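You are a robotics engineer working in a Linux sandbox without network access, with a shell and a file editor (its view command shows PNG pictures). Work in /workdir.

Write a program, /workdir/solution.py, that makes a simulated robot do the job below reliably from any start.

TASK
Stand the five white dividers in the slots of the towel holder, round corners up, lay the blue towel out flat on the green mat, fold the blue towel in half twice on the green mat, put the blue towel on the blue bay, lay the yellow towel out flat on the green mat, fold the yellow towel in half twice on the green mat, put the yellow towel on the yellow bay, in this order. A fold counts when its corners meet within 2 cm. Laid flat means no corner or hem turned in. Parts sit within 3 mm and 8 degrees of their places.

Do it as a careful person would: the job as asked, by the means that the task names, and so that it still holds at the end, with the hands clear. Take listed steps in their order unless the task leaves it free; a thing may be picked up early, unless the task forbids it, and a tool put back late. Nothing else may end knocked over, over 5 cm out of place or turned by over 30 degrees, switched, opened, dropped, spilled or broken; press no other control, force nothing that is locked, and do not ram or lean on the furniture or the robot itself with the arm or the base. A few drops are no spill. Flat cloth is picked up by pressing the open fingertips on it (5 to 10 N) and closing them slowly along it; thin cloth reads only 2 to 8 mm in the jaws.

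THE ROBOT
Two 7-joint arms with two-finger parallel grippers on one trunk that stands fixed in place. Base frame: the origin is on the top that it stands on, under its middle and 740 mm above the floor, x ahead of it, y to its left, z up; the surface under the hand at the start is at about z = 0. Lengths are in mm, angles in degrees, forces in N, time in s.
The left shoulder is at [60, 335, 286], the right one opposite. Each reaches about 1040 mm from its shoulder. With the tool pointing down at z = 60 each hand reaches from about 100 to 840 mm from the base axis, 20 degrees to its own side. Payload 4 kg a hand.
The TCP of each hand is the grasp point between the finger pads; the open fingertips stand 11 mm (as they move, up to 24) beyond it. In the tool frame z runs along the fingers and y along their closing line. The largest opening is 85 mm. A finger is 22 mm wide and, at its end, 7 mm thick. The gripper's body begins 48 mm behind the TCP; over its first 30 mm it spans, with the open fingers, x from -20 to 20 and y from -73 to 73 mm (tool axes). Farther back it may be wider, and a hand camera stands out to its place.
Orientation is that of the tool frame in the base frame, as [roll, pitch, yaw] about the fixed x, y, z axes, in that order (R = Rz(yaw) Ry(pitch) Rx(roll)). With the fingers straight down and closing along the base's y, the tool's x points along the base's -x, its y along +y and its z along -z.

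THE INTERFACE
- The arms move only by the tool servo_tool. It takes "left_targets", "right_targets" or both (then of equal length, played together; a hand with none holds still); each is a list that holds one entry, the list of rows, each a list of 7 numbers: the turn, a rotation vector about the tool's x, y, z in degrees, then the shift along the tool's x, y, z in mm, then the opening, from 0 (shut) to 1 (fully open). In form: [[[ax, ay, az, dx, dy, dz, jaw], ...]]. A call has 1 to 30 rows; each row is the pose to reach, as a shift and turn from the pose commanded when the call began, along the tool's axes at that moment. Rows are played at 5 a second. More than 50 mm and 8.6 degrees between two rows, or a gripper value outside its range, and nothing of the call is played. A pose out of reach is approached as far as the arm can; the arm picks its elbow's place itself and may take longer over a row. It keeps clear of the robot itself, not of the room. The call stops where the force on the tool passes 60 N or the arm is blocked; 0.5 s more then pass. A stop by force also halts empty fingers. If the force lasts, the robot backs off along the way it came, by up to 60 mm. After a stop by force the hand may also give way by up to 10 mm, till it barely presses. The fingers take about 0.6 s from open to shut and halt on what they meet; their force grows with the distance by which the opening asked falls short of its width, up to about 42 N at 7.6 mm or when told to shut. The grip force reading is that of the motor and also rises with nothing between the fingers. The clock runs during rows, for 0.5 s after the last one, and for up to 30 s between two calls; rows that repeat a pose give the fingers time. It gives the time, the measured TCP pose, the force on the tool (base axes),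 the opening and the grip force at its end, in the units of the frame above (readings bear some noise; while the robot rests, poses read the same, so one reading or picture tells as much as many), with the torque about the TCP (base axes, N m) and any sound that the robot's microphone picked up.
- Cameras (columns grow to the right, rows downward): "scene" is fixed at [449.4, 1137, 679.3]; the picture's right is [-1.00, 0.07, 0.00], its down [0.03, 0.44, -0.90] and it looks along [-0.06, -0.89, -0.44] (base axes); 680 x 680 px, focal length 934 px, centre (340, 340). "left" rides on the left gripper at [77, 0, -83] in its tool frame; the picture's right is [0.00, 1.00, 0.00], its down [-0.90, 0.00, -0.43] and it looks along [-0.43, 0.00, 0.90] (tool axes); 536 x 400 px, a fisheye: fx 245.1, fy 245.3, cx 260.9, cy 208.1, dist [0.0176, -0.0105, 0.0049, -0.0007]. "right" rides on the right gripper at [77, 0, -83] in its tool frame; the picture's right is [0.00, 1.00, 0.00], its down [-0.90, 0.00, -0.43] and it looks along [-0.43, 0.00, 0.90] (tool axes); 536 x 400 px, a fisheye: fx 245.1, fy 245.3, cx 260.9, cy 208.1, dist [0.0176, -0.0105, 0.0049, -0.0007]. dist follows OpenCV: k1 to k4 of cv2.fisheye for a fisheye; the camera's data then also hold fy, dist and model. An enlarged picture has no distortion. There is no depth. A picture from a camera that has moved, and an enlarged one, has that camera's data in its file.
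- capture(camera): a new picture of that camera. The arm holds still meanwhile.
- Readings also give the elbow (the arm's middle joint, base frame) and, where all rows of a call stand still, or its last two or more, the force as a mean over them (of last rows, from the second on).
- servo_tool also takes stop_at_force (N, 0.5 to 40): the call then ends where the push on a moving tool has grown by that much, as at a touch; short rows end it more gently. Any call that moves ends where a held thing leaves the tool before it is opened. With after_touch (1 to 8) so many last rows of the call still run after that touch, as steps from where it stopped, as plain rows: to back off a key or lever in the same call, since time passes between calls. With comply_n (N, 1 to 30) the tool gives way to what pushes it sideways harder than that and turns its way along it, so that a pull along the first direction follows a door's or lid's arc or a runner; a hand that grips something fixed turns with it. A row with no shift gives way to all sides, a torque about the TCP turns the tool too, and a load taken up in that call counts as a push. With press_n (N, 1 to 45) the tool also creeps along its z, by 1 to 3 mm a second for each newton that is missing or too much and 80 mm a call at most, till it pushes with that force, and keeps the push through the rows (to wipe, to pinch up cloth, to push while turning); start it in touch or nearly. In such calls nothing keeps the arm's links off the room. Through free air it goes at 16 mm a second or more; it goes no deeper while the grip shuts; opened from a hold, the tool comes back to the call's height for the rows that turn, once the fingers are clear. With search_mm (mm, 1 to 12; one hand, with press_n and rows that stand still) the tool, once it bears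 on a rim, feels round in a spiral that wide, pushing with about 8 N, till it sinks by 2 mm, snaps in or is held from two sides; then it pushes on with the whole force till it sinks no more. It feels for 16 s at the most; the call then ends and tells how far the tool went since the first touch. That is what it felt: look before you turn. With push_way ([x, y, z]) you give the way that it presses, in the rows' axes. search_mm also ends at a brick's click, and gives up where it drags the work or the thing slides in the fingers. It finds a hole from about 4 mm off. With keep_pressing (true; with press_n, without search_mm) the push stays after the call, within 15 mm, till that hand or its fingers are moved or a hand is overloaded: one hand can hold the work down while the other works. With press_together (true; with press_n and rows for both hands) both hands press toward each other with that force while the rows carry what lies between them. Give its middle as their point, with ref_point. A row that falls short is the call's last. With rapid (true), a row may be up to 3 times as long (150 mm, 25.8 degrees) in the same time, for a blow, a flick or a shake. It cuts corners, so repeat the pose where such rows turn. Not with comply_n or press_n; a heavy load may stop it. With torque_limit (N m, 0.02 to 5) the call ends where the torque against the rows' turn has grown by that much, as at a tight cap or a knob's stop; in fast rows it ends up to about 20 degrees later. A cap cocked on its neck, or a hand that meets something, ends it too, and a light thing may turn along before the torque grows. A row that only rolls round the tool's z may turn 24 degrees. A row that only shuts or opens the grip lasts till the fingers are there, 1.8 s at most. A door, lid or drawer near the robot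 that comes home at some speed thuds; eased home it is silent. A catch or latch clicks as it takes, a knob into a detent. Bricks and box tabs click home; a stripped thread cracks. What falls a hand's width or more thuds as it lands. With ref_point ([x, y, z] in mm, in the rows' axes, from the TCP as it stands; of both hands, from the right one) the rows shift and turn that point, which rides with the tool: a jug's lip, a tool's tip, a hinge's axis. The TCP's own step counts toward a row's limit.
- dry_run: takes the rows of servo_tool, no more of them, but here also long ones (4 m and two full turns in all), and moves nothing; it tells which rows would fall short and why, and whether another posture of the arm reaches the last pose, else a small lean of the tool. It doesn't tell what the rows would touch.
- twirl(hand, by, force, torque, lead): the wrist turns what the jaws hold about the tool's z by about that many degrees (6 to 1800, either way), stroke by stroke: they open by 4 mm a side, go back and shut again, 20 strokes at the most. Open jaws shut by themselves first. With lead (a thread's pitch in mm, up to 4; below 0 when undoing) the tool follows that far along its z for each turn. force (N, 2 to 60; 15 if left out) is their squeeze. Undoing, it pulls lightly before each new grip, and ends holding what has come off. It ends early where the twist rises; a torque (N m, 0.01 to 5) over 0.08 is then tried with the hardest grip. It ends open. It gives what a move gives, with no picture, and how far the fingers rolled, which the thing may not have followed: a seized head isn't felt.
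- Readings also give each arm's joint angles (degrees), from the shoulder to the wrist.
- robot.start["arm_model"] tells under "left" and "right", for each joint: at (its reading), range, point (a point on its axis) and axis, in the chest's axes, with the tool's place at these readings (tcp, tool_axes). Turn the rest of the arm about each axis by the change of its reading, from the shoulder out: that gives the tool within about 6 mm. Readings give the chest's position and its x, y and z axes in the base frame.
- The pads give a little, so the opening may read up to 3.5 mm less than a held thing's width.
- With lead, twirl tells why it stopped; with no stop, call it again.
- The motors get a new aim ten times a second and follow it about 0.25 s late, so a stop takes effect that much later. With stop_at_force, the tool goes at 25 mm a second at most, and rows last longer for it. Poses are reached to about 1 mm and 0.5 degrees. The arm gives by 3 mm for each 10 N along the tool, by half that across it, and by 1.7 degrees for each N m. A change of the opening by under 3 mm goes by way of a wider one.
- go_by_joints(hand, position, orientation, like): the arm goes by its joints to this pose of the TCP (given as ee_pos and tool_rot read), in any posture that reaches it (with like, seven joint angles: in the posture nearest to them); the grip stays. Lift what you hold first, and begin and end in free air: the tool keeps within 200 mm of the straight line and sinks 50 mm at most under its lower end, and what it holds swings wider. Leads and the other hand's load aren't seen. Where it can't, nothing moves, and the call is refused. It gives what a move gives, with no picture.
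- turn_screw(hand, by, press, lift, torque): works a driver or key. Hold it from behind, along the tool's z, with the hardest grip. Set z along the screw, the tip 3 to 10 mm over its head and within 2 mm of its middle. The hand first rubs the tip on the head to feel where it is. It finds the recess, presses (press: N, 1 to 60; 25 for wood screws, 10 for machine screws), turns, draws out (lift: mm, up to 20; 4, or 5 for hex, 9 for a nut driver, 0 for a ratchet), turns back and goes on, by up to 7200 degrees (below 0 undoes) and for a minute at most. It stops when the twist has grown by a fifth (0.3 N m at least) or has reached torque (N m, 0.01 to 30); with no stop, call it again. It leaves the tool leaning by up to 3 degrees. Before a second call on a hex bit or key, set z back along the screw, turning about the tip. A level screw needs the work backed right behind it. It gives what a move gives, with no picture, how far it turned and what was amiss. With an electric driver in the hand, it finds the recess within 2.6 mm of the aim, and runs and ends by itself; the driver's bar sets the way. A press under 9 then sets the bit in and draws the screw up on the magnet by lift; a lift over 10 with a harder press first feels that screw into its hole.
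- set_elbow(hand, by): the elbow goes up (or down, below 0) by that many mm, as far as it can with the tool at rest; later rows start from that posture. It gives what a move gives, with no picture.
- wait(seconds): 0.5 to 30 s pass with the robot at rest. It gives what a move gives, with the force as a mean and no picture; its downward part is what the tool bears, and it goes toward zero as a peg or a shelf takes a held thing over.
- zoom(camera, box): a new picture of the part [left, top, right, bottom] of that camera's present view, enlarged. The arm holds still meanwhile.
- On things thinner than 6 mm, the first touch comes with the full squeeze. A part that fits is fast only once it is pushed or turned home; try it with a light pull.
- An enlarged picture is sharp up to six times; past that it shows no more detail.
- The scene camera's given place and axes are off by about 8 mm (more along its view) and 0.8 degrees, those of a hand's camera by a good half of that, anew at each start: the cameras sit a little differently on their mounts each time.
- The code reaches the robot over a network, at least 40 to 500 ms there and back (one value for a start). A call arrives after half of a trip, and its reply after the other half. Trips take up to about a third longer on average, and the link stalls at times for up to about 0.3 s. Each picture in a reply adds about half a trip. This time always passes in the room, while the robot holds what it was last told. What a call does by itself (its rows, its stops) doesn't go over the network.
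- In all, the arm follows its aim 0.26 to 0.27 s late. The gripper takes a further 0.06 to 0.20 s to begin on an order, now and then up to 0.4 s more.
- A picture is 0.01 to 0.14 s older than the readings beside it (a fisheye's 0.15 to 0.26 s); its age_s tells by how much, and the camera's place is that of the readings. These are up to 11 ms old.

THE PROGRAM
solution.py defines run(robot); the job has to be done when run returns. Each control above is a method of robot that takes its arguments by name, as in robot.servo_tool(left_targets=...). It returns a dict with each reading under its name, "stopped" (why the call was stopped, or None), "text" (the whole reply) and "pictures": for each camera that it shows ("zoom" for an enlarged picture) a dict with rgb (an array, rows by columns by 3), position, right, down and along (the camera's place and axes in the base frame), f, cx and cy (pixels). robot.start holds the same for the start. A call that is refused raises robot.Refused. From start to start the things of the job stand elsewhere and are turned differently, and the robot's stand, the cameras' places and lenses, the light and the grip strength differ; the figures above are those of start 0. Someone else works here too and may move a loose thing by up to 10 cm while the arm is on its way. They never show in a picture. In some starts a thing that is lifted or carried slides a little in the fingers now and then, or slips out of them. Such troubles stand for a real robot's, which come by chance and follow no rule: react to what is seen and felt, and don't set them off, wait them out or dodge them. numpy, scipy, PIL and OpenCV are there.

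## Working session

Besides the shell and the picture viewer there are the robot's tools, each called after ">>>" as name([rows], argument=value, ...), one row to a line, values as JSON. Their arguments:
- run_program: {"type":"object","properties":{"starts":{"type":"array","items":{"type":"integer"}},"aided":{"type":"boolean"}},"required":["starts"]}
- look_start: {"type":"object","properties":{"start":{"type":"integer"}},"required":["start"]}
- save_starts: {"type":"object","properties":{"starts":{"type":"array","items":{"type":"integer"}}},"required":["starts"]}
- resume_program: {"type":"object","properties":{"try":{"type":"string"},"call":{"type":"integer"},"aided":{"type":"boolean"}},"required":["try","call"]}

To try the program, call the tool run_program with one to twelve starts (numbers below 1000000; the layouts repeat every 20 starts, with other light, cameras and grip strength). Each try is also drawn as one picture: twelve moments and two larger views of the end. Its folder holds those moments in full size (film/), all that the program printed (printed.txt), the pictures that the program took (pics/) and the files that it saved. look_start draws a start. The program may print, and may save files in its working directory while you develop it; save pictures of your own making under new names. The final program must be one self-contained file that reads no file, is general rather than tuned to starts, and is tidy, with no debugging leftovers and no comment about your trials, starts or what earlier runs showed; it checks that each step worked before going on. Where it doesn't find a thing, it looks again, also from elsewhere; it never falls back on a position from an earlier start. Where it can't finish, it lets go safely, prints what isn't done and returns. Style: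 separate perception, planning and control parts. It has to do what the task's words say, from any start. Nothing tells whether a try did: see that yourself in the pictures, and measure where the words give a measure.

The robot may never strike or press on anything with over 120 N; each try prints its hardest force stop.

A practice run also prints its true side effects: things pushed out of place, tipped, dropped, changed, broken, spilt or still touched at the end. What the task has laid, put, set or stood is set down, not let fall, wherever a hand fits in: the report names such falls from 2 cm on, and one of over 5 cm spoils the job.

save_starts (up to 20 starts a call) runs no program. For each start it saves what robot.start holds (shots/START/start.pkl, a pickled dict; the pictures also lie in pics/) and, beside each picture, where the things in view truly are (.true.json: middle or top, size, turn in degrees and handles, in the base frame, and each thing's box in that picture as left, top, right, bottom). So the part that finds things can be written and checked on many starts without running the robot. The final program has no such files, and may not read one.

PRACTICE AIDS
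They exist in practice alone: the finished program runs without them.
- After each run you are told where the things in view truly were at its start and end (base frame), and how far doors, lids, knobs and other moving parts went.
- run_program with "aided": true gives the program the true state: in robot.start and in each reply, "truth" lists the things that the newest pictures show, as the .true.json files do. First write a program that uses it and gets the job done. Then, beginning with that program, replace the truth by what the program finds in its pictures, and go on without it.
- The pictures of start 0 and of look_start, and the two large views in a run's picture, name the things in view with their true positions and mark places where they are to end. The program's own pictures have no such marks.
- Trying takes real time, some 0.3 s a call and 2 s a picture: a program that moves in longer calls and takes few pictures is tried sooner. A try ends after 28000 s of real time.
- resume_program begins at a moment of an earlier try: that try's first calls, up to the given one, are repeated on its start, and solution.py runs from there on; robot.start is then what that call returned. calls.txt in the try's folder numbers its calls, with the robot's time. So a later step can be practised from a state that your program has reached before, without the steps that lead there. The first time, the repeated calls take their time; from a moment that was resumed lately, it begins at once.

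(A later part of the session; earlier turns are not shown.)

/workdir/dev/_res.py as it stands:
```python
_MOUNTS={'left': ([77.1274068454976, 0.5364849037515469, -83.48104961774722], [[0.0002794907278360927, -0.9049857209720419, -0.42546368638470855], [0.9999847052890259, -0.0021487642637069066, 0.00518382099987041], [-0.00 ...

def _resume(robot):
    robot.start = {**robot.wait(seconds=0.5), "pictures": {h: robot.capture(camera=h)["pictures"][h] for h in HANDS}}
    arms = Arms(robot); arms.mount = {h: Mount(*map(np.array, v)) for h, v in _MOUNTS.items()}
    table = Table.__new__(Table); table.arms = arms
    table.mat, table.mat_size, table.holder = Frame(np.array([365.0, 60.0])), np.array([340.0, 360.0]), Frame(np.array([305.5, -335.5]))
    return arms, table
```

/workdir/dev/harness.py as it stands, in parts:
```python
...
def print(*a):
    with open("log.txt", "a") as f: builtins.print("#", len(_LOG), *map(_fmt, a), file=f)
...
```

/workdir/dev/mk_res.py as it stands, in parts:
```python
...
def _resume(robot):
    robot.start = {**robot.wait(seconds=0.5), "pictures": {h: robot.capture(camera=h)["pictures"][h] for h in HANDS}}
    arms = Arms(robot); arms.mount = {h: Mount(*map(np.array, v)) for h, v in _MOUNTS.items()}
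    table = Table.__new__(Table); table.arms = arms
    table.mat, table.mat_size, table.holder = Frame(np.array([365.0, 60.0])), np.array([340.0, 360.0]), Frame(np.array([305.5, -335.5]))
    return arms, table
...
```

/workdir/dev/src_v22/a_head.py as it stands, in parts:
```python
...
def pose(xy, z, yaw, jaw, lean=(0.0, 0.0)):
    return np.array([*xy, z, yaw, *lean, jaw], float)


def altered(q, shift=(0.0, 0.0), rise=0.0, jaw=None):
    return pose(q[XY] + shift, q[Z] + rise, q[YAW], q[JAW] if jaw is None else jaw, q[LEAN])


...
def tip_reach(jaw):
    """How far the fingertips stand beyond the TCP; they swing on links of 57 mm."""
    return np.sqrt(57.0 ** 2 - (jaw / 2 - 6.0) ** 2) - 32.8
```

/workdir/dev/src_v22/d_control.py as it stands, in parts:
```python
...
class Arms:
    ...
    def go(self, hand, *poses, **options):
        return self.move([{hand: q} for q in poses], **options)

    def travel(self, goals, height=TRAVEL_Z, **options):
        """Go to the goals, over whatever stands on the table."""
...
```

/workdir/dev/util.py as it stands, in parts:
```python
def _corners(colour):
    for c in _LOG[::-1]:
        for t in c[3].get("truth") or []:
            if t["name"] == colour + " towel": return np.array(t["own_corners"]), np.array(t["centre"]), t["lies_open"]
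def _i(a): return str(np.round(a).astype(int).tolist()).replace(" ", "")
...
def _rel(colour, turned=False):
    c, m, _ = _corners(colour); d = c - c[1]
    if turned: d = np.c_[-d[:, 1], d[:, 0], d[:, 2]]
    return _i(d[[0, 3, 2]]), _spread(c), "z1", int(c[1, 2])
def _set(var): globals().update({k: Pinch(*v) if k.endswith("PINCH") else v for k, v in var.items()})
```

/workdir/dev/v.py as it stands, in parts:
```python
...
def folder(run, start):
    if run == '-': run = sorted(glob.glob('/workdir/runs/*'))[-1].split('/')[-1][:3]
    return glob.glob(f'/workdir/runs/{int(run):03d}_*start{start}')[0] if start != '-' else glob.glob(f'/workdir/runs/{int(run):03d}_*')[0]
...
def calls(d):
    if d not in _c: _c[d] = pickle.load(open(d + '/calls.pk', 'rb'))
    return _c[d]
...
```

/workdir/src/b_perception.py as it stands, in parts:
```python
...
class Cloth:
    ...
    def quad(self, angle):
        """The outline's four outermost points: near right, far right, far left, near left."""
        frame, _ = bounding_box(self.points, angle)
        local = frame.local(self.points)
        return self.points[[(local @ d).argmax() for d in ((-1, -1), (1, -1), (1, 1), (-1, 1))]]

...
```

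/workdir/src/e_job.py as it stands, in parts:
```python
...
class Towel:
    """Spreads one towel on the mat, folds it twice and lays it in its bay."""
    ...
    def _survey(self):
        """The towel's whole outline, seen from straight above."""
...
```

```bash
cd /workdir && cat src/b_perception.py; cat dev/build.py dev/fs.py; ls dev
```

```text
# ---------------------------------------------------------------------------------------------
# Perception
# ---------------------------------------------------------------------------------------------

@dataclass
class Mount:
    """A hand camera's place and axes (right, down, along as columns) in its tool's frame."""
    place: np.ndarray
    axes: np.ndarray

    def corrected(self, error):
        turn = Rotation.from_rotvec(error[3:6], degrees=True).as_matrix()
        return Mount(self.place + error[:3], self.axes @ turn)


@dataclass
class Plan:
    """A picture redrawn to scale on a level plane; rows run along the frame's y."""
    rgb: np.ndarray
    seen: np.ndarray
    frame: Frame
    xs: np.ndarray
    ys: np.ndarray

    def world(self, pixels):
        step = self.xs[1] - self.xs[0]
        return self.frame.world(np.asarray(pixels) * step + [self.xs[0], self.ys[0]])

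    def places(self):
        return self.frame.world(np.dstack(np.meshgrid(self.xs, self.ys)))


class View:
    """An undistorted picture of a hand camera, placed by the pose of its tool."""

    def __init__(self, picture, hand_pose, mount):
        self.rgb = without_cast(picture["rgb"].astype(np.float32))
        self.focal = picture["f"]
        self.centre = np.array([picture["cx"], picture["cy"]])
        self.pose = hand_pose
        self.eye, self.axes = self.camera(mount)
        self.seen = self._beside_gripper()

    def camera(self, mount):
        tool = tool_axes(self.pose)
        return self.pose[XYZ] + tool @ mount.place, tool @ mount.axes

    def pixels(self, points):
        local = (points - self.eye) @ self.axes
        return self.centre + self.focal * local[..., :2] / np.maximum(local[..., 2:], 1.0)

    def on_level(self, pixels, z, mount=None):
        eye, axes = self.camera(mount) if mount else (self.eye, self.axes)
        rays = np.c_[(pixels - self.centre) / self.focal, np.ones(len(pixels))] @ axes.T
        return eye[:2] + rays[:, :2] * ((z - eye[2]) / rays[:, 2:])

    def plan(self, frame, half, z, step=1.0):
        xs, ys = (np.arange(-reach, reach + step / 2, step) for reach in half)
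        places = frame.world(np.dstack(np.meshgrid(xs, ys)))
        where = self.pixels(np.dstack([places, np.full(places.shape[:2], z)])).astype(np.float32)
        seen = cv2.remap(self.seen, where, None, cv2.INTER_NEAREST) > 0
        return Plan(cv2.remap(self.rgb, where, None, cv2.INTER_LINEAR), seen, frame, xs, ys)

    def _beside_gripper(self):
        pad, tip = self.pose[JAW] / 2, tip_reach(self.pose[JAW])
        finger = [(14, pad - 3, tip + 4), (14, pad + 12, tip + 4),
                  (16, pad - 3, tip - 42), (16, pad + 20, tip - 42)]
        links = [(21, pad - 2, tip - 40), (21, pad + 24, tip - 40), (23, 74, -90), (23, 0, -90)]
        palm = [(22, 0, -58), (22, 40, -58), (42, 0, -110), (42, 42, -110)]
        seen = np.zeros(self.rgb.shape[:2], np.uint8)
        seen[2:-2, 2:-2] = 1
        for part in (finger, links, palm):
            for side in (1, -1):
                points = np.array([(x * s, y * side, z) for x, y, z in part for s in (1, -1)])
                pixels = self.pixels(self.pose[XYZ] + points @ tool_axes(self.pose).T)
                cv2.fillConvexPoly(seen, cv2.convexHull(np.round(pixels).astype(np.int32)), 0)
        return seen


def chroma(rgb):
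    """Red and blue against green, as logarithms, which shade leaves as they are."""
    logs = np.log(rgb + 2.0)
    return logs[..., 0] - logs[..., 1], logs[..., 2] - logs[..., 1]


def without_cast(rgb):
    """The picture with its colours scaled so that the table is grey."""
    small = cv2.resize(rgb, (96, 96), interpolation=cv2.INTER_AREA)
    red, blue = chroma(small)
    grey = (np.hypot(red - 0.06, blue + 0.06) < 0.17) & (small[..., 1] > 70)
    if grey.mean() < 0.03:
        return rgb
    return rgb * np.exp([-np.median(red[grey]), 0, -np.median(blue[grey])]).astype(np.float32)


def has_colour(rgb, colour):
    red, blue = chroma(rgb)
    tests = {"green": (red < -0.2) & (blue < 0.0),
             "blue": (blue > 0.13) & (red < -0.12),
             "yellow": (blue < -0.55) & (red > -0.2) & (red < 0.02 - 0.35 * blue),
             "wood": (red > 0.07) & (blue < -0.12) & (blue > -0.5),
             "grey": np.hypot(red, blue) < 0.13}
    return tests[colour] & (rgb.max(axis=-1) > 20)


def colour_mask(picture, colour):
    return has_colour(cv2.GaussianBlur(picture.rgb, (0, 0), 1.0), colour) & (picture.seen > 0)


def outlines(mask, least_area):
    """The outer contours of a mask's patches in pixels, the largest first."""
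    found = cv2.findContours(mask.astype(np.uint8), cv2.RETR_EXTERNAL, cv2.CHAIN_APPROX_NONE)[0]
    found = sorted(found, key=cv2.contourArea, reverse=True)
    return [c[:, 0].astype(np.float32) for c in found if cv2.contourArea(c) >= least_area]


def morphed(mask, operation, size):
    disc = cv2.getStructuringElement(cv2.MORPH_ELLIPSE, (size, size))
    return cv2.morphologyEx(mask.astype(np.uint8), operation, disc) > 0


def bounding_box(points, angle_near=0.0):
    """The frame and the size of the smallest rectangle round the points."""
    middle, _, angle = cv2.minAreaRect(points.astype(np.float32))
    frame = Frame(np.array(middle), nearest_angle(angle, angle_near, 90.0))
    return frame, np.ptp(frame.local(points), axis=0)


def colour_border(view, inside, outside):
    """Where one colour meets another in a view, to a fraction of a pixel."""
    found = [np.zeros((0, 2))]
    steps = np.linspace(-4.0, 4.0, 17)
    for contour in outlines(colour_mask(view, inside), 500):
        along = unit(np.roll(contour, -4, axis=0) - np.roll(contour, 4, axis=0))
        outward = np.c_[-along[:, 1], along[:, 0]]
        where = (contour[:, None] + outward[:, None] * steps[:, None]).astype(np.float32)
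        profile = cv2.remap(view.rgb, where, None, cv2.INTER_LINEAR)
        first, last = profile[:, :2].mean(axis=1), profile[:, -2:].mean(axis=1)
        change = first - last
        share = np.einsum("nkc,nc->nk", profile - last[:, None], change)
        share /= length(change)[:, None] ** 2 + 1e-6
        offset = (share[:, 1:] + share[:, :-1]).mean(axis=1) * 4.0 - 4.0
        clean = has_colour(first, inside) & has_colour(last, outside)
        clean &= cv2.remap(view.seen, where, None, cv2.INTER_NEAREST).all(axis=1)
        found.append((contour + outward * offset[:, None])[clean][::3])
    return np.vstack(found)


def overview(view, z):
    return view.plan(Frame(view.eye[:2]), (460, 460), z, step=2.0)


def find_mat(views):
    """The mat's rough frame and size from the green in these views."""
    points = []
    for view in views:
        plan = overview(view, 0.0)
        points += [plan.world(c) for c in outlines(colour_mask(plan, "green"), 2500)[:1]]
    return bounding_box(np.vstack(points)) if points else None


def calibrate(views, mount, mat, size):
    """Fit a camera's mount together with the mat's frame and size to the mat's edges."""
    borders = [colour_border(view, "green", "grey") for view in views]
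    if sum(len(border) > 60 for border in borders) < 3:
        raise Setback("too little of the mat's edge is in view")

    def misfit(x):
        frame, trial = Frame(x[6:8], x[8]), mount.corrected(x)
        edge = [box_distance(frame.local(view.on_level(border, 0.0, trial)), x[9:])
                for view, border in zip(views, borders)]
        return np.concatenate(edge + [x[:3] / 20, x[3:6] / 3])

    x = np.r_[np.zeros(6), mat.origin, mat.angle, size]
    for scale in (8.0, 2.0, 0.5):
        fit = least_squares(misfit, x, loss="cauchy", f_scale=scale)
        x = fit.x
    if np.median(np.abs(fit.fun)) > 0.8:
        raise Setback("the views of the mat do not agree")
    return mount.corrected(x), Frame(x[6:8], x[8]), x[9:]


def find_holder(view):
    """The holder's frame, from a blue and a yellow patch that lie side by side in wood."""
    plan = overview(view, HOLDER_FLOOR)
    middles = {colour: [bounding_box(plan.world(c))[0].origin
                        for c in outlines(colour_mask(plan, colour), 2000)] for colour in BAYS}
    for blue in middles["blue"]:
        for yellow in middles["yellow"]:
            if abs(length(blue - yellow) - 2 * BAYS["blue"][1]) < 40:
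                holder = fit_holder(view, Frame((blue + yellow) / 2, heading(blue - yellow) - 90))
                if holder:
                    return holder
    return None


def fit_holder(view, guess):
    """The holder's frame fitted to the edges of its painted bays, or None if they do not fit."""
    edges = {colour: view.on_level(colour_border(view, colour, "wood"), HOLDER_FLOOR)
             for colour in BAYS}
    if sum(map(len, edges.values())) < 80:
        return None

    def in_bays(x):
        return np.vstack([Frame(x[:2], x[2]).local(edges[c]) - BAYS[c] for c in BAYS])

    x = np.r_[guess.origin, guess.angle]
    for scale in (10.0, 2.0, 0.5):
        fit = least_squares(lambda x: box_distance(in_bays(x), BAY_PAINT), x,
                            loss="cauchy", f_scale=scale)
        x = fit.x
    fitting = np.abs(fit.fun) < 1.5
    on_sides = (np.abs(in_bays(x)) - BAY_PAINT / 2).argmax(axis=1)[fitting]
    if fitting.mean() < 0.6 or np.bincount(on_sides, minlength=2).min() < 20:
        return None
    return Frame(x[:2], x[2])


def find_stand(view):
    """The frame of the black divider stand, with x along its slots and away from the robot."""
    plan = overview(view, 2 * STAND_FLOOR)
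    smooth = cv2.GaussianBlur(plan.rgb, (0, 0), 1.0)
    bright = smooth.max(axis=2)
    table = np.percentile(bright[colour_mask(plan, "grey")], 70)
    dark = (bright < 0.55 * table) & (np.hypot(*chroma(smooth)) < 0.25) & plan.seen
    dark = morphed(morphed(dark, cv2.MORPH_OPEN, 3), cv2.MORPH_CLOSE, 21)
    for contour in outlines(dark, 4000):
        frame, size = bounding_box(plan.world(contour))
        if size.min() > 120 and size.max() < 235:
            within = box_distance(frame.local(plan.places()), size) < -15
            slope_y, slope_x = np.gradient(bright)
            across = np.degrees(np.angle(((slope_x + 1j * slope_y)[within] ** 2).sum())) / 2
            return Frame(frame.origin, nearest_angle(across + 90, 0.0, 180.0))
    return None


def white_band(profile, ys, table):
    """The two sides of the white band nearest the middle of a colour profile, or None."""
    white = ndimage.gaussian_filter1d(profile[:, 2], 1.0)
    slope = np.gradient(white)
    bands = []
    for rise in find_peaks(slope, 0.02 * table)[0]:
        for fall in find_peaks(-slope, 0.02 * table)[0]:
            if not 4.0 < ys[fall] - ys[rise] < 20.0 or rise < 8 or fall > len(ys) - 9:
                continue
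            inside = white[rise + 4:fall - 3].min()
            contrast = inside - max(white[rise - 8:rise - 3].mean(), white[fall + 4:fall + 9].mean())
            tint = np.hypot(*chroma(profile[rise + 4:fall - 3].mean(axis=0)))
            if inside > 0.62 * table and contrast > 0.1 * table and tint < 0.2:
                bands.append((ys[rise], ys[fall]))
    return min(bands, key=lambda band: abs(sum(band)), default=None)


def find_top_edge(view, guess, z):
    """The frame of an upright divider near a guess, seen edge-on from above its +x end."""
    step = 0.25
    plan = view.plan(guess, (115, 27), z, step)
    white, table = plan.rgb[..., 2], np.median(view.rgb[..., 1])
    bands = {x: white_band(plan.rgb[:, np.abs(plan.xs - x) < 5].mean(axis=1), plan.ys, table)
             for x in range(-15, 60, 10)}
    stations = [x for x, band in bands.items() if band]
    if len(stations) < 6:
        return None
    middles = [np.mean(bands[x]) for x in stations]
    line = tuple(siegelslopes(middles, stations))
    if np.median(np.abs(np.polyval(line, stations) - middles)) > 0.6:
        return None
    rows = (np.polyval(line, plan.xs) - plan.ys[0]) / step
    along = ndimage.map_coordinates(ndimage.uniform_filter(white, (11, 1)),
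                                    [rows, np.arange(len(rows))], order=1, mode="nearest")
    fall = -ndimage.gaussian_filter1d(along, 2.0, order=1)
    fall[(plan.xs < 55) | ~plan.seen[len(plan.ys) // 2]] = 0.0
    edge = guess.child(0.0, line[1], np.degrees(np.arctan(line[0])))
    first = np.flatnonzero(fall >= 0.6 * fall.max())[0]
    end = edge.world([plan.xs[first + fall[first:first + 8].argmax()], 0.0])
    end = view.on_level(view.pixels(np.array([[*end, z]])), z - DIVIDER_RADIUS)[0]
    return edge.child(edge.local(end)[0] - DIVIDER_LENGTH / 2, 0.0)


@dataclass
class Corner(Frame):
    """A tip of a towel's outline, facing inward; the less its doubt, the more like a true corner."""
    doubt: float = 0.0


class Cloth:
    """A towel's outline on the table: points 1 mm apart, counter-clockwise."""

    def __init__(self, plan, contour):
        points = plan.world(contour)
        hidden = morphed(~plan.seen, cv2.MORPH_DILATE, 9)
        hidden[[0, -1]] = hidden[:, [0, -1]] = True
        hidden = hidden[contour[:, 1].astype(int), contour[:, 0].astype(int)]
        self.area = cv2.contourArea(points.astype(np.float32), oriented=True)
        if self.area < 0:
            points, hidden, self.area = points[::-1], hidden[::-1], -self.area
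        points = ndimage.gaussian_filter1d(points, 1.2, axis=0, mode="wrap")
        run = np.r_[0.0, np.cumsum(length(np.diff(points, axis=0)))]
        even = np.arange(0.0, run[-1])
        self.points = np.c_[np.interp(even, run, points[:, 0]), np.interp(even, run, points[:, 1])]
        self.hidden = np.interp(even, run, hidden) > 0
        moments = cv2.moments(self.points.astype(np.float32))
        self.middle = np.array([moments["m10"], moments["m01"]]) / moments["m00"]

    def corners(self):
        """The outline's sharp outward points, the most corner-like first."""
        ahead = unit(np.roll(self.points, -12, axis=0) - self.points)
        behind = unit(self.points - np.roll(self.points, 12, axis=0))
        turn = np.degrees(np.angle((ahead @ [1, 1j]) / (behind @ [1, 1j] + 1e-9)))
        peaks = (turn == ndimage.maximum_filter1d(turn, 31, mode="wrap")) & (turn > 35)
        peaks &= ~ndimage.maximum_filter1d(self.hidden, 61, mode="wrap")
        return sorted(map(self._corner, np.flatnonzero(peaks)), key=lambda c: c.doubt)

    def _corner(self, index):
        tip = self.points[index]
        sides, bends, gaps = [], [], []
        for sense in (1, -1):
            side = self.points.take(index + sense * np.arange(4, 42), axis=0, mode="wrap")
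            direction = np.linalg.svd(side - side.mean(axis=0))[2][0]
            direction *= np.sign(direction @ (side[-1] - side[0]))
            normal = np.array([-direction[1], direction[0]])
            sides.append(heading(direction))
            bends.append(np.std(side @ normal))
            gaps.append(abs((tip - side.mean(axis=0)) @ normal))
        angle = (sides[1] - sides[0]) % 360
        doubt = abs(angle - 85) / 15 + max(bends) + max(gaps) / 3
        return Corner(tip, sides[0] + angle / 2, doubt)

    def rim(self, near, onward=0):
        """The outline's point so many mm on from a place, and the way into the cloth there."""
        index = length(self.points - near).argmin() + int(onward)
        before, here, after = self.points.take(index + np.array([-16, 0, 16]), axis=0, mode="wrap")
        return Frame(here, heading(after - before) + 90)

    def quad(self, angle):
        """The outline's four outermost points: near right, far right, far left, near left."""
        frame, _ = bounding_box(self.points, angle)
        local = frame.local(self.points)
        return self.points[[(local @ d).argmax() for d in ((-1, -1), (1, -1), (1, 1), (-1, 1))]]

    def is_neat(self, folds, angle):
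        """Whether this is the outline of the towel lying flat, or evenly folded so many times."""
        _, size = bounding_box(self.points, angle)
        quad = self.quad(angle)
        wanted = TOWEL_SIDE / np.array([(1, 1), (2, 1), (2, 2)][folds])
        diagonals = length(quad[:2] - quad[2:]) - length(wanted)
        excess, share = size - wanted, self.area / wanted.prod()
        print("neat", folds, excess, diagonals, share * 100)
        if folds:
            return excess.min() > -10 and excess.max() < 15 and diagonals.min() > -25 and share > 0.88
        return np.abs(excess).max() < 14 and diagonals.min() > -19 and share > 0.955


def find_cloth(view, colour, z, holder=None):
    """The largest patch of a towel's colour in a view, leaving out the holder if one is given."""
    reach = min(400.0, view.eye[2])
    plan = view.plan(Frame(view.eye[:2]), (reach, reach), z)
    mask = colour_mask(plan, colour)
    if holder:
        mask &= off_board(plan.places(), holder) > 0
    found = outlines(morphed(mask, cv2.MORPH_OPEN, 3), 2500)
    return Cloth(plan, found[0]) if found else None


"""build.py final | build.py '<variants dict>' [extra file]"""
import sys, glob, pickle
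src = "".join(open(f).read() for f in sorted(glob.glob('/workdir/src/[a-e]_*.py')))
if sys.argv[1] != 'final':
    S = {}
    for i in range(20):
        s = pickle.load(open(f'/workdir/shots/{i}/start.pkl', 'rb')); S[i] = list(s['left_ee_pos']) + list(s['right_ee_pos'])
    src += open('/workdir/dev/harness.py').read() + f"\n_STARTS = {S!r}\n_VARIANTS = {sys.argv[1]}\n"
    for f in sys.argv[2:]: src += open(f).read()
compile(src, 'solution.py', 'exec')
open('/workdir/solution.py', 'w').write(src)
"""fs.py RUN [starts]: fold summary from truth. Offsets rel. to the bottom corner (far right): layer2, layer3, layer4"""
import sys, glob, re, numpy as np
sys.path.insert(0,'/workdir/dev'); from v import *
run=sys.argv[1]
if run=='-': run=sorted(glob.glob('/workdir/runs/*'))[-1].split('/')[-1][:3]
starts=sys.argv[2].split(',') if len(sys.argv)>2 and sys.argv[2]!='-' else sorted([d.split('start')[-1] for d in glob.glob(f'/workdir/runs/{int(run):03d}_*')],key=int)
I=lambda a:' '.join(','.join(str(int(round(x))) for x in r) for r in np.atleast_2d(a))
sp=lambda c:int(round(np.linalg.norm(c[:,None,:2]-c[None,:,:2],axis=2).max()))
for s in starts:
    d=folder(run,s); L=open(d+'/log.txt').read().split('\n')
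    print('==',s,L[0].split(' ',4)[-1][:150])
    for l in L[1:]:
        if re.search(r'NOTE|CRASH|Error|GAVE|: ',l) and l.startswith(('#','<')) or 'Error' in l: print('   ',l[:170])
    log=calls(d)[0]; last={}; stage=None; out=[]; colour=None; order=None; steps=''
    for n,(name,where,kw,r) in enumerate(log,1):
        if name=='zoom':
            for t in r.get('truth') or []:
                if 'own_corners' in t: last[t['name'].split()[0]]=(np.array(t['own_corners']),np.array(t['centre']),t['lies_open'],n)
        m=re.search(r'_fold_once|_fold_again|_put_away|_lay_flat|_free_an_edge|_shake_out|_even|_survey',where)
        now=m.group(0) if m else stage
        if now!=stage or n==len(log):
            if now in('_lay_flat','_free_an_edge','_shake_out'): steps+=now[1]
            if now=='_fold_once':
                colour=min(last,key=lambda k:np.linalg.norm(last[k][1][:2]-[365,60])); c,mid,o,k=last[colour]
                order=[int(((c-mid)[:,:2]@q).argmax()) for q in ((1,-1),(-1,-1),(-1,1),(1,1))]
                print(f'  {colour[0]} {steps} #{k} z {I(c[order,2])}',end=''); steps=''
            if stage=='_survey' and prev=='_fold_once':
                c=last[colour][0][order]; print(f' | half {I([c[1]-c[0],c[2]-c[3]])}',end='' if now=='_fold_again' else '\n')
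            if stage=='_survey' and prev in('_fold_again','_even'):
                c=last[colour][0][order]; print(f' | #{last[colour][3]} {I(c[1:]-c[0])} ({sp(c)})',end='' if now in('_put_away','_even') else '\n')
            if stage=='_put_away':
                c=last[colour][0][order]; e=c[1:]-c[0]
                print(f' | bay {I(np.c_[-e[:,1],e[:,0],e[:,2]])} ({sp(c)}) at {I(last[colour][1][:2]-[305,-237 if colour=="blue" else -433])}')
            prev,stage=stage,now
_res.py
base.py
build.py
cal011.pkl
cal_test.py
cal_test2.py
cal_test3.py
cal_test4.py
ed.py
fs.py
harness.py
mk_res.py
o_kite.py
o_pair.py
off.py
ptest.py
pw.sh
sheet.py
show.sh
src_v22
tw.py
util.py
v.py
x_carry.py
x_cycle.py
x_fold2.py
x_pinch.py
x_post.py
```

```bash
cd /workdir && python3 dev/fs.py 025; python3 dev/fs.py 024 | cut -c1-220; cat dev/harness.py dev/x_carry.py dev/x_fold2.py dev/mk_res.py dev/util.py
```

```text
== 20 {'SLOTS': (), 'ROUNDS': 7, 'STACK_PINCH': (4, 68, 15, 28)}
  b fl #92 z 14,3,3,3 | half -6,-3,3 -6,-15,21 | #110 -6,-2,6 -6,-13,8 -5,0,29 (14) | bay -7,1,6 -6,-9,10 -2,9,26 (18) at -2,-4
  y fl #167 z 18,4,5,4 | half -4,-4,4 0,-13,15 | #185 -3,-4,5 -7,-11,8 -1,3,24 (15) | bay -8,-1,6 -9,-8,12 1,11,24 (21) at 0,-1
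== 21 {'SLOTS': (), 'ROUNDS': 7, 'BY_EDGE': 1, 'STACK_PINCH': (4, 68, 15, 28)}
  b fll #103 z 8,3,4,3 | half 1,-9,11 11,-14,4 | #121 3,-9,8 -5,-17,11 -7,-1,22 (18) | bay -9,5,7 -9,-20,4 -4,-7,33 (25) at 2,-4
  y fl #177 z 17,4,4,3 | half 4,-7,8 9,-9,13 | #195 4,-6,6 0,-16,13 -5,2,27 (19) | bay 1,-3,6 -5,-13,8 -6,5,26 (18) at -2,-4
== 22 {'SLOTS': (), 'ROUNDS': 7}
  b fl #96 z 17,5,5,3 | half -1,3,4 -3,-9,14 | #114 -3,4,5 -7,-17,6 -1,2,21 (21) | bay -2,0,6 -10,-12,4 2,11,26 (26) at -4,-3
  y flfl #212 z 6,9,9,12 | half -10,7,5 -2,-12,-1 | #229 -11,7,6 -8,-2,14 -1,12,15 (16) | bay -16,1,6 -19,-7,12 -2,14,11 (27) at -6,-1
== 23 {'SLOTS': (), 'ROUNDS': 7, 'STACK_PINCH': (4, 68, 15, 28)}
  b fl #93 z 16,8,4,3 | half -6,-6,1 0,-15,14 | #111 -7,-7,1 -11,-11,4 -9,-1,21 (16) | bay -8,-10,1 -11,-8,7 -4,9,22 (19) at -3,-4
  y fffl #217 z 15,3,8,3 | half -10,-1,11 6,-18,5 | #234 -7,-4,9 7,14,12 -1,6,20 (23) | bay -16,-11,5 5,12,15 1,8,27 (31) at 0,-2
== 25 {'SLOTS': (), 'ROUNDS': 7}
  b fll #104 z 9,4,3,3 | half -3,4,6 -7,-10,24 | #122 -3,5,4 -9,-12,7 0,9,23 (23) | bay 0,2,6 -8,-10,8 1,12,27 (24) at -6,-4
  y fll #190 z 8,3,4,3 | half -10,6,15 -7,-10,19 | #208 -7,2,3 -8,-13,7 0,6,22 (21) | bay -6,1,5 -11,-10,10 5,13,24 (28) at -3,-2
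== 26 {'SLOTS': (), 'ROUNDS': 7}
    # 233 CRASH Traceback (most recent call last):
    <run_path>.Setback: the yellow towel could not be finished
  b fl #92 z 11,3,3,15 | half -6,-1,15 14,-14,9 | #109 -1,-4,8 -9,-12,6 -17,-1,14 (17) | bay 1,-15,8 -7,-17,12 -14,-4,19 (19) at -7,-7
== 27 {'SLOTS': (), 'ROUNDS': 7}
  b fl #92 z 16,4,5,3 | half -11,3,-1 -7,-25,6 | #110 -14,-1,1 -9,2,9 -8,12,19 (14) | bay -24,-12,1 -16,-7,11 -8,6,21 (27) at -2,2
  y fl #167 z 14,13,3,3 | half -4,-8,1 -1,-14,16 | #185 -5,-8,1 -9,-14,3 -7,-2,22 (17) | bay -3,-2,6 -9,-10,8 -1,10,25 (22) at -6,-3
== 28 {'SLOTS': (), 'ROUNDS': 7}
  b fl #93 z 5,15,3,14 | half -1,2,5 8,-11,10 | #112 0,3,6 -9,-5,6 -7,10,19 (15) | bay 0,-2,5 -10,-9,8 -7,9,20 (18) at -7,-5
  y fl #168 z 12,4,17,3 | half -3,-1,5 0,-15,6 | #186 -3,0,5 -6,-16,15 -2,0,20 (17) | bay -5,1,5 -11,-10,11 0,11,22 (24) at -3,-2
== 9 {'V': {}}


# ======================= development harness (not part of the final program) ====================
import builtins, pickle, sys, time, traceback
np.set_printoptions(precision=1, suppress=True, linewidth=250, legacy="1.25")
_LOG = []
def _fmt(a):
    if isinstance(a, (float, np.floating)): return "%.1f" % a
    if isinstance(a, (list, tuple, np.ndarray)): return "[" + " ".join(_fmt(v) for v in a) + "]"
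    if hasattr(a, "__dataclass_fields__"): return _fmt([getattr(a, k) for k in a.__dataclass_fields__])
    return str(a)
def print(*a):
    with open("log.txt", "a") as f: builtins.print("#", len(_LOG), *map(_fmt, a), file=f)
class _Robot:
    def __init__(self, robot):
        self._r = robot; self.start = robot.start; self.Refused = robot.Refused; self.hook = None
    def __getattr__(self, name):
        def call(**kw):
            st = [f.name for f in traceback.extract_stack()[:-1] if f.filename == traceback.extract_stack()[-1].filename]
            where = "/".join(n for n in st if n not in ("run", "move", "go", "_run", "<lambda>"))
            if self.hook: kw = self.hook(self._r, name, kw, where) or kw
            r = getattr(self._r, name)(**kw)
            keep = {k: v for k, v in r.items() if k not in ("pictures", "text")}
            keep["pictures"] = {c: {k: v for k, v in p.items() if k != "rgb"} for c, p in r.get("pictures", {}).items()}
            extra = [l for l in r["text"].split("\n") if not l.startswith(("left_", "right_", "chest", "clock", "left joints", "right joints", "hardest", "stops so")) and "as much as was asked" not in l and "times;" not in l and l != "taken"]
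            _LOG.append((name, where, kw, keep))
            if extra: print("NOTE", where, extra)
            return r
        return call
_real_run = run
def run(robot):
    t0 = time.time()
    key = min(_STARTS, key=lambda k: np.linalg.norm(np.subtract(_STARTS[k], robot.start["left_ee_pos"] + robot.start["right_ee_pos"])))
    var = {**_VARIANTS.get("all", {}), **_VARIANTS.get(key, {})}
    print("variant", key, var); globals().update({k: Pinch(*v) if k.endswith('PINCH') else v for k, v in var.items()})
    wrapped = _Robot(robot)
    try:
        globals().get("_custom_run", _real_run)(wrapped)
    except Exception:
        print("CRASH", traceback.format_exc())
    finally:
        print("real", time.time() - t0)
        pickle.dump((_LOG, {k: v for k, v in robot.start.items()}), open("calls.pk", "wb"))
def _custom_run(robot):
    _set(V)
    arms, table = _resume(robot)
    towel = Towel(arms, table, "blue"); towel.folds = 2; towel.place = np.array([447.0, -9.0])
    cloth = towel._survey(); print("quarter", *_rel("blue"))
    arms.travel({"left": pose([655, 150], 70, 228, OPEN, 20 * way(228))}, height=130.0)
    def peek(tag, z=25, s=17):
        _peek(arms, "left", [490, -20, z], s); c = _corners("blue")[0]; q = arms.pose("right")
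        print(tag, _i(c[[1, 0, 3, 2]] - (q[XYZ] + tool_axes(q)[:, 2] * 24)), *_rel("blue")[:2], "tipz", q[Z] - 24, arms.opening("right"))
    hand = "right"
    box, size = bounding_box(cloth.points, 0.0)
    hold = hold_on(hand, box.child(STACK_BIAS, -size[1] / 2, 90.0), -180.0)
    path = pinch_path(hold, STACK_PINCH)
    arms.travel({hand: altered(path[0], rise=40)}, height=130.0); arms.go(hand, *path[:2], step=12.0)
    arms.go(hand, *path, press_n=8.0); peek("pinched")
    depth = STACK_PINCH.depth; hang = size[1] - depth + 25
    arms.go(hand, hold.finger_at(1, depth + 10, 55, 0.0, STACK_PINCH.last_lean), step=15.0); peek("lifting", 35)
    arms.go(hand, hold.finger_at(1, hang, hang, 0.0), hold.finger_at(1, hang, hang + 30, 0.0), step=15.0); peek("hanging", 90, 22)
    goal = Hold(hold.edge + [0, 70], hold.inward, hold.yaw)
    arms.go(hand, goal.finger_at(1, BAY_TOUCH, hang + 30, 0.0), goal.finger_at(1, BAY_TOUCH, hang, 0.0), step=18.0)
    arms.go(hand, goal.finger_at(1, BAY_TOUCH, hang - 15, 0.0), goal.finger_at(1, BAY_TOUCH - 35, hang - 40, 0.0),
            goal.finger_at(1, BAY_END, BAY_Z, 0.0), step=9.0); peek("laid")
    arms.go(hand, *[goal.finger_at(1, BAY_END + 8, BAY_Z + 4, 60.0)] * 2, step=6.0); peek("opened")
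    arms.go(hand, goal.finger_at(1, BAY_END - 20, BAY_Z + 14, 60.0), goal.finger_at(1, BAY_END - 20, 90, 60.0), step=6.0); peek("out")
def _custom_run(robot):
    _set(V)
    arms, table = _resume(robot)
    towel = Towel(arms, table, "blue"); towel.folds = 1; towel.place = np.array([449.0, 64.0])
    cloth = towel._survey()
    if V.get("side"):
        _side(arms, "left", [470, 195, 10], 290, z=90); _side(arms, "left", [490, -60, 10], 330)
    towel._fold_again(cloth); towel.folds = 2
    cloth = towel._survey(); print("quarter", *_rel("blue"))
    if V.get("side"): _side(arms, "left", [490, 20, 10], 240, 26)
    towel._put_away(cloth); print("bay", *_rel("blue", True), _i(_corners("blue")[1]))
"""mk_res.py RUN START -> dev/_res.py : scaffold for resumed experiments"""
import sys; sys.path.insert(0,'/workdir/dev')
from off import *
r=Run(sys.argv[1],sys.argv[2])
m={h:(v.place.tolist(),v.axes.tolist()) for h,v in r.arms.mount.items()}
open('/workdir/dev/_res.py','w').write(f"_MOUNTS={m!r}\n"+'''
def _resume(robot):
    robot.start = {**robot.wait(seconds=0.5), "pictures": {h: robot.capture(camera=h)["pictures"][h] for h in HANDS}}
    arms = Arms(robot); arms.mount = {h: Mount(*map(np.array, v)) for h, v in _MOUNTS.items()}
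    table = Table.__new__(Table); table.arms = arms
    table.mat, table.mat_size, table.holder = Frame(np.array([365.0, 60.0])), np.array([340.0, 360.0]), Frame(np.array([305.5, -335.5]))
    return arms, table
''')
def _corners(colour):
    for c in _LOG[::-1]:
        for t in c[3].get("truth") or []:
            if t["name"] == colour + " towel": return np.array(t["own_corners"]), np.array(t["centre"]), t["lies_open"]
def _i(a): return str(np.round(a).astype(int).tolist()).replace(" ", "")
def _spread(c): return int(max(length(a - b) for a in c[:, :2] for b in c[:, :2])), int(max(length(a - b) for a in c for b in c))
def _peek(arms, hand, point, spread):
    arms.reading = arms.robot.wait(seconds=0.5)
    q, lens, mount = arms.pose(hand), arms.lens[hand], arms.mount[hand]
    d = unit(np.asarray(point) - q[XYZ] - tool_axes(q) @ mount.place) @ (tool_axes(q) @ mount.axes)
    off = np.arctan2(length(d[:2]), d[2])
    middle = [lens["cx"], lens["cy"]] + lens["f"] * off * unit(d[:2])
    size = np.array([536, 400]); half = min(lens["f"] * np.radians(spread), 200)
    middle = np.clip(middle, half, size - half)
    arms.robot.zoom(camera=hand, box=[int(round(e)) for e in (*(middle - half), *(middle + half))])
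def _side(arms, hand, point, yaw, spread=22, z=75, back=70):
    arms.travel({hand: pose(np.array(point[:2]) - back * way(yaw), z, yaw, OPEN, 38 * way(yaw))}, height=130.0)
    _peek(arms, hand, point, spread)
def _rel(colour, turned=False):
    c, m, _ = _corners(colour); d = c - c[1]
    if turned: d = np.c_[-d[:, 1], d[:, 0], d[:, 2]]
    return _i(d[[0, 3, 2]]), _spread(c), "z1", int(c[1, 2])
def _set(var): globals().update({k: Pinch(*v) if k.endswith("PINCH") else v for k, v in var.items()})
```

```bash
cd /workdir && python3 dev/v.py calls 025 20 92 122 | cut -c1-150 | grep -n -E "zoom" ; python3 dev/v.py pics 025:20,25:_survey\|_put_away 400 5 nomark | tail -3; cat dev/v.py | head -60
```

```text
1:92 zoom finish/_survey/look_from/look {'camera': 'left'}
11:102 zoom finish/_survey/look_from/look {'camera': 'left'}
19:110 zoom finish/_survey/look_from/look {'camera': 'left'}
30 tiles
"""v.py pics RUN:START:n,n,n ... [size cols]   | v.py calls RUN START a b | v.py where RUN START pattern"""
import sys, glob, pickle, numpy as np, cv2, re, json
np.set_printoptions(precision=1, suppress=True, linewidth=250, legacy="1.25")
def folder(run, start):
    if run == '-': run = sorted(glob.glob('/workdir/runs/*'))[-1].split('/')[-1][:3]
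    return glob.glob(f'/workdir/runs/{int(run):03d}_*start{start}')[0] if start != '-' else glob.glob(f'/workdir/runs/{int(run):03d}_*')[0]
_c = {}
def calls(d):
    if d not in _c: _c[d] = pickle.load(open(d + '/calls.pk', 'rb'))
    return _c[d]
def picture(d, n):
    log = calls(d)[0]
    shots = [i + 1 for i, c in enumerate(log) if c[0] in ('zoom', 'capture')]
    files = [f for f in sorted(glob.glob(d + '/pics/*.png'), key=lambda f: int(f.split('/')[-1].split('_')[0])) if not f.split('/')[-1].startswith('000')]
    files = files[-len(shots):]
    return files[shots.index(n)]
def tile(d, n, size, mark=True):
    name, where, kw, r = calls(d)[0][n - 1]
    im = cv2.imread(picture(d, n)); p = list(r['pictures'].values())[0]
    im = np.clip(im * (235 / np.percentile(im, 99)), 0, 255).astype(np.uint8)
    s = size / im.shape[1]; im = cv2.resize(im, (size, size), interpolation=cv2.INTER_AREA)
    if "peek" in where and not mark: im = np.ascontiguousarray(im[::-1, ::-1])
    for t in (r.get('truth') or []) if mark else []:
        for i, c in enumerate(t.get('own_corners', [])):
            v = np.array(c) - p['position']; z = v @ p['along']
            if z > 10:
                u = (int(s * (p['cx'] + p['f'] * (v @ p['right']) / z)), int(s * (p['cy'] + p['f'] * (v @ p['down']) / z)))
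                cv2.circle(im, u, 2, (0, 0, 255), -1); cv2.putText(im, str(i), (u[0] + 4, u[1]), 0, 0.4, (0, 0, 255), 1)
    cv2.putText(im, f"s{d.split('start')[-1]} #{n} {'/'.join(where.split('/')[-4:-2])}", (4, 14), 0, 0.42, (0, 0, 0), 3)
    cv2.putText(im, f"s{d.split('start')[-1]} #{n} {'/'.join(where.split('/')[-4:-2])}", (4, 14), 0, 0.42, (255, 255, 255), 1)
    return im
def sheet(ims, cols, out='/workdir/pics/sheet.jpg'):
    cols = min(cols, len(ims))
    while len(ims) % cols: ims.append(np.zeros_like(ims[0]))
    cv2.imwrite(out, np.vstack([np.hstack(ims[i:i + cols]) for i in range(0, len(ims), cols)]))
if __name__ == '__main__':
    a = sys.argv[1:]
    if a[0] == 'pics':
        nums = [int(x) for x in a[1:] if x.isdigit()] + [380, 4][len([x for x in a[1:] if x.isdigit()]):]
        ims = []
        for spec in [x for x in a[1:] if ':' in x]:
            run, starts, sel = spec.split(':')
            for start in starts.split(','):
                d = folder(run, start)
                for x in sel.split(','):
                    ns = [int(x)] if x.isdigit() else [i + 1 for i, c in enumerate(calls(d)[0]) if c[0] in ('zoom', 'capture') and re.search(x, c[1])]
                    ims += [tile(d, n, nums[0], 'nomark' not in a) for n in ns]
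        sheet(ims, nums[1]); print(len(ims), 'tiles')
    if a[0] == 'calls':
        d = folder(a[1], a[2]); log = calls(d)[0]
        for n in range(int(a[3]), min(len(log), int(a[4])) + 1):
            name, where, kw, r = log[n - 1]
            out = [n, name[:5], where[-44:], {k: v for k, v in kw.items() if 'targets' not in k and k not in ('box', 'seconds')} or '']
            for h in ('left', 'right'):
                if f'{h}_targets' in kw: out += [h[0], len(kw[f'{h}_targets'][0]), np.array(r[f'{h}_ee_pos']), 'F', np.array(r[f'{h}_ft_force']), 'o', r[f'{h}_opening']]
            if len(a) > 5 and name == 'zoom': out += [(t['name'][:12], t.get('middle', t.get('top')), t.get('turn')) for t in r.get('truth', []) if re.search(a[5], t['name'])]
            print(*out)
```

```bash
cd /workdir && python3 - <<'E'
import sys; sys.path.insert(0,'dev')
from v import *
d=folder('025','20'); log=calls(d)[0]
print([ (i+1) for i,c in enumerate(log) if c[0]=='zoom' and '_put_away' in c[1]])
print([t for t in log[109][3]['truth'] if 'blue towel' in t['name']])
E
python3 dev/v.py pics 025:20:102,110,_put_away,177,185 520 3 | tail -3
```

```text
[123, 198]
[{'name': 'blue towel', 'centre': [461.0, -24.0, 12.0], 'corners': [[527.0, 50.0, 10.0], [389.0, 46.0, 11.0], [392.0, -91.0, 3.0], [522.0, -95.0, 11.0]], 'top_z': 38.0, 'own_corners': [[522.0, -84.0, 9.0], [528.0, -82.0, 3.0], [523.0, -82.0, 32.0], [522.0, -95.0, 11.0]], 'lies_open': 0.27}]
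6 tiles
```

View /workdir/pics/sheet.jpg

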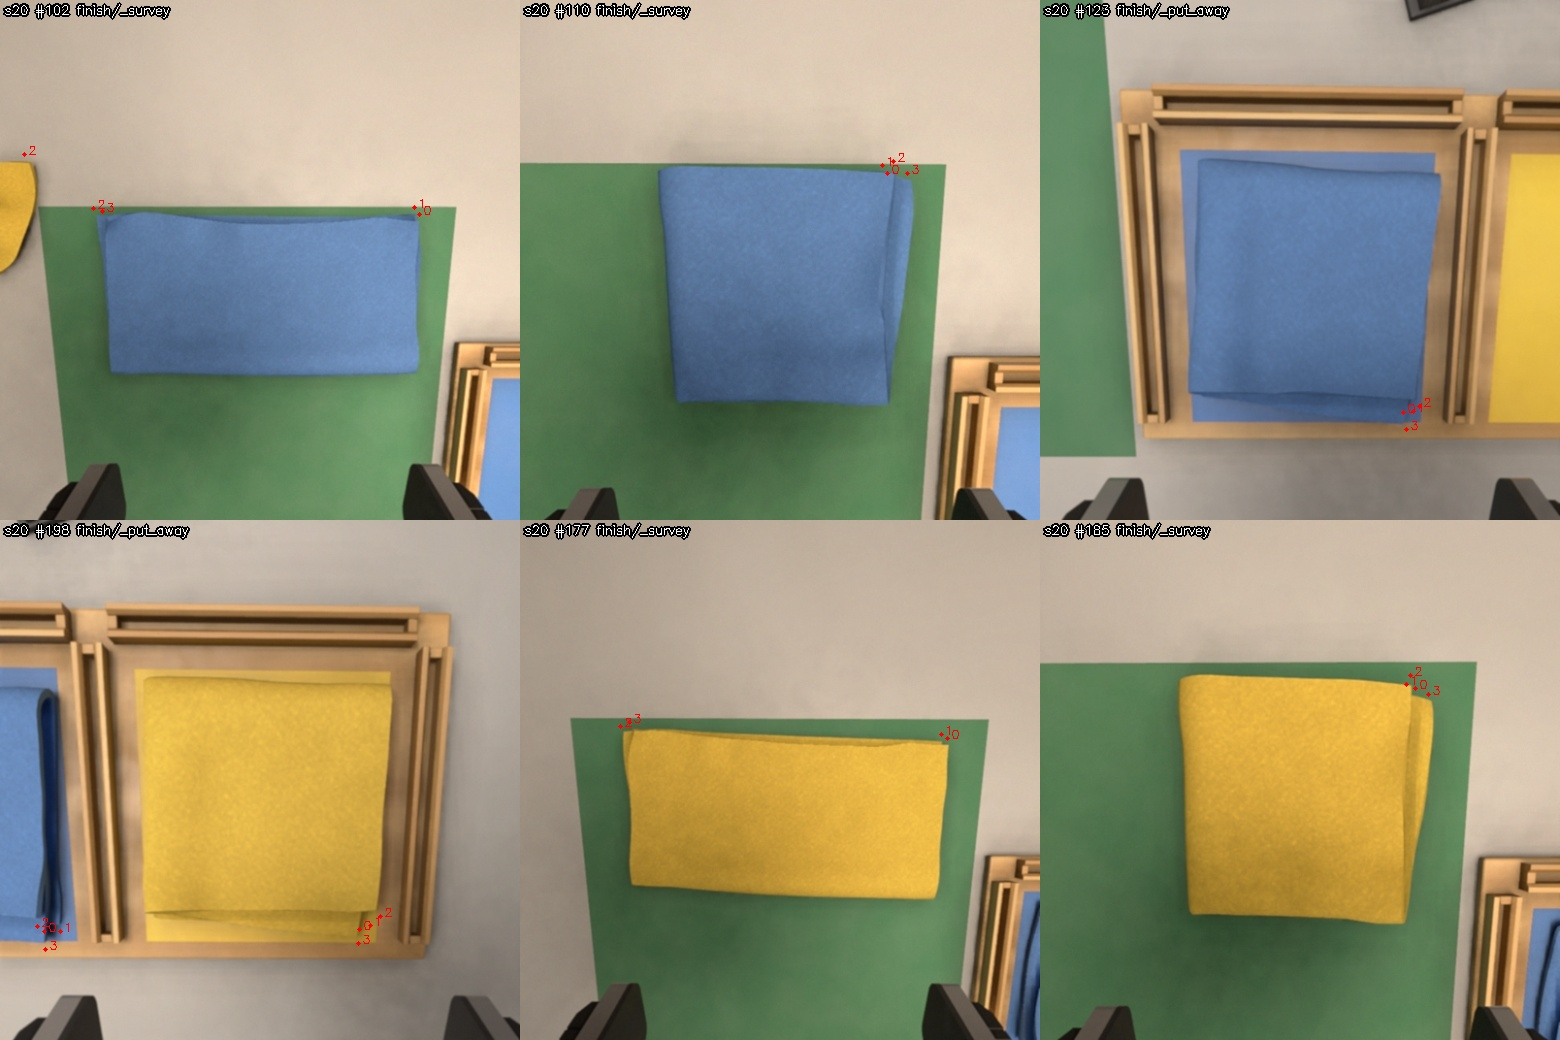

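```bash
cd /workdir && cat > dev/x_drag.py <<'E'
def _stroke(arms, hand, start, shift, z, press, yaw):
    q = pose(start, z + tip_reach(0.0), yaw, 0.0)
    arms.travel({hand: altered(q, rise=30)}, height=100.0)
    arms.go(hand, altered(q, rise=2), step=8.0)
    if press:
        arms.go(hand, *[q] * 5, altered(q, shift), altered(q, shift), step=2.5, press_n=press)
    else:
        arms.go(hand, q, q, altered(q, shift), altered(q, shift), step=2.5)
    print("stroke tip", arms.pose(hand)[Z] - tip_reach(0.0), arms.reading[hand + "_ft_force"])
    arms.go(hand, altered(arms.pose(hand), rise=30), step=10.0)
def _custom_run(robot):
    _set(V)
    arms, table = _resume(robot)
    towel = Towel(arms, table, "blue"); towel.folds = 2; towel.place = np.array([460.0, -20.0])
    def show(tag):
        cloth = towel._survey(); print(tag, *_rel("blue"), _i(_corners("blue")[0][1]), _i(_corners("blue")[1])); return cloth
    cloth = show("quarter")
    for inset, shift, press in (((-30, 50), (0, -10), 1.0), ((-30, 50), (0, -10), 3.0), ((-30, 50), (0, 10), 1.5), ((-30, 40), (8, 0), 1.5)):
        c = cloth.quad(0.0)[1]
        _stroke(arms, "left", c + inset, np.array(shift, float), 24, press, 180.0)
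        cloth = show(f"{shift} {press}")
E
python3 dev/mk_res.py 025 20 && python3 dev/build.py '{"all":{"V":{}}}' dev/_res.py dev/util.py dev/x_drag.py; ls runs | tail -3
```

```text
025_start26
025_start27
025_start28
```

>>> resume_program(try="025_start20", call=110, aided=true)

```text
start 20: the program ran to its end; ended at 290 s after 35 calls; force stops 0; side effects: none; picture: runs/026_start20/film.png
truly, at the start (base frame, mm): white divider middle [599.0, -442.0, 44.0], turned 18.0 degrees; white divider middle [586.0, -402.0, 44.0], turned 18.0 degrees; white divider middle [573.0, -362.0, 44.0], turned 18.0 degrees; white divider middle [560.0, -322.0, 44.0], turned 18.0 degrees; white divider middle [547.0, -282.0, 44.0], turned 18.0 degrees; blue towel middle [281.0, 348.0, 23.0], its own corners [[221.0, 386.0, 3.0], [297.0, 330.0, 4.0], [364.0, 234.0, 12.0], [226.0, 411.0, 38.0]], 27% lying open; green mat top [365.0, 60.0, 0.0], turned -90.0 degrees; blue bay top [305.0, -237.0, 12.0], turned -90.0 degrees; yellow towel middle [481.0, 348.0, 23.0], its own corners [[421.0, 386.0, 3.0], [497.0, 330.0, 4.0], [566.0, 236.0, 12.0], [426.0, 409.0, 37.0]], 27% lying open; yellow bay top [305.0, -433.0, 12.0], turned -90.0 degrees; divider stand middle [573.0, -362.0, 9.0], turned 18.0 degrees; wooden towel holder middle [315.0, -335.0, 13.0], turned -90.0 degrees
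truly, at the end (base frame, mm): white divider middle [599.0, -442.0, 44.0], turned 18.0 degrees; white divider middle [586.0, -402.0, 44.0], turned 18.0 degrees; white divider middle [573.0, -362.0, 44.0], turned 18.0 degrees; white divider middle [560.0, -322.0, 44.0], turned 18.0 degrees; white divider middle [547.0, -282.0, 44.0], turned 18.0 degrees; blue towel middle [465.0, -29.0, 12.0], its own corners [[527.0, -88.0, 9.0], [534.0, -87.0, 4.0], [532.0, -83.0, 32.0], [528.0, -100.0, 11.0]], 28% lying open; green mat top [365.0, 60.0, 0.0], turned -90.0 degrees; blue bay top [305.0, -237.0, 12.0], turned -90.0 degrees; yellow towel middle [481.0, 348.0, 23.0], its own corners [[421.0, 386.0, 3.0], [497.0, 330.0, 4.0], [566.0, 236.0, 12.0], [426.0, 409.0, 37.0]], 27% lying open; yellow bay top [305.0, -433.0, 12.0], turned -90.0 degrees; divider stand middle [573.0, -362.0, 9.0], turned 18.0 degrees; wooden towel holder middle [315.0, -335.0, 13.0], turned -90.0 degrees
```

```bash
cd /workdir && grep -v neat $(ls -d runs/* | tail -1)/log.txt
```

```text
# 0 variant 19 {'V': {}}
# 7 quarter [[-6,-2,6],[-6,-13,8],[-5,0,29]] [14 29] z1 3 [528,-82,3] [461,-24,12]
# 10 stroke tip 19.7 [0.0 0.8 -0.2]
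# 14 (0, -10) 1.0 [[-7,-1,5],[-6,-13,7],[-6,0,28]] [14 28] z1 4 [528,-85,4] [461,-25,12]
# 17 stroke tip 15.4 [0.0 2.3 1.9]
# 21 (0, -10) 3.0 [[-7,0,5],[-7,-12,7],[-5,1,28]] [13 28] z1 4 [527,-96,4] [463,-33,12]
# 24 stroke tip 18.0 [-0.1 -0.1 0.3]
# 28 (0, 10) 1.5 [[-6,-1,6],[-6,-12,8],[-4,3,28]] [15 28] z1 3 [528,-88,3] [462,-28,12]
# 31 stroke tip 18.6 [0.6 0.0 0.7]
# 35 (8, 0) 1.5 [[-7,-1,5],[-6,-13,7],[-2,4,28]] [17 28] z1 4 [534,-87,4] [465,-29,12]
# 35 real 56.4
```

```bash
cd /workdir && python3 dev/build.py '{"all":{"V":{}}}' dev/_res.py dev/util.py dev/x_carry.py
```

```text
(no output)
```

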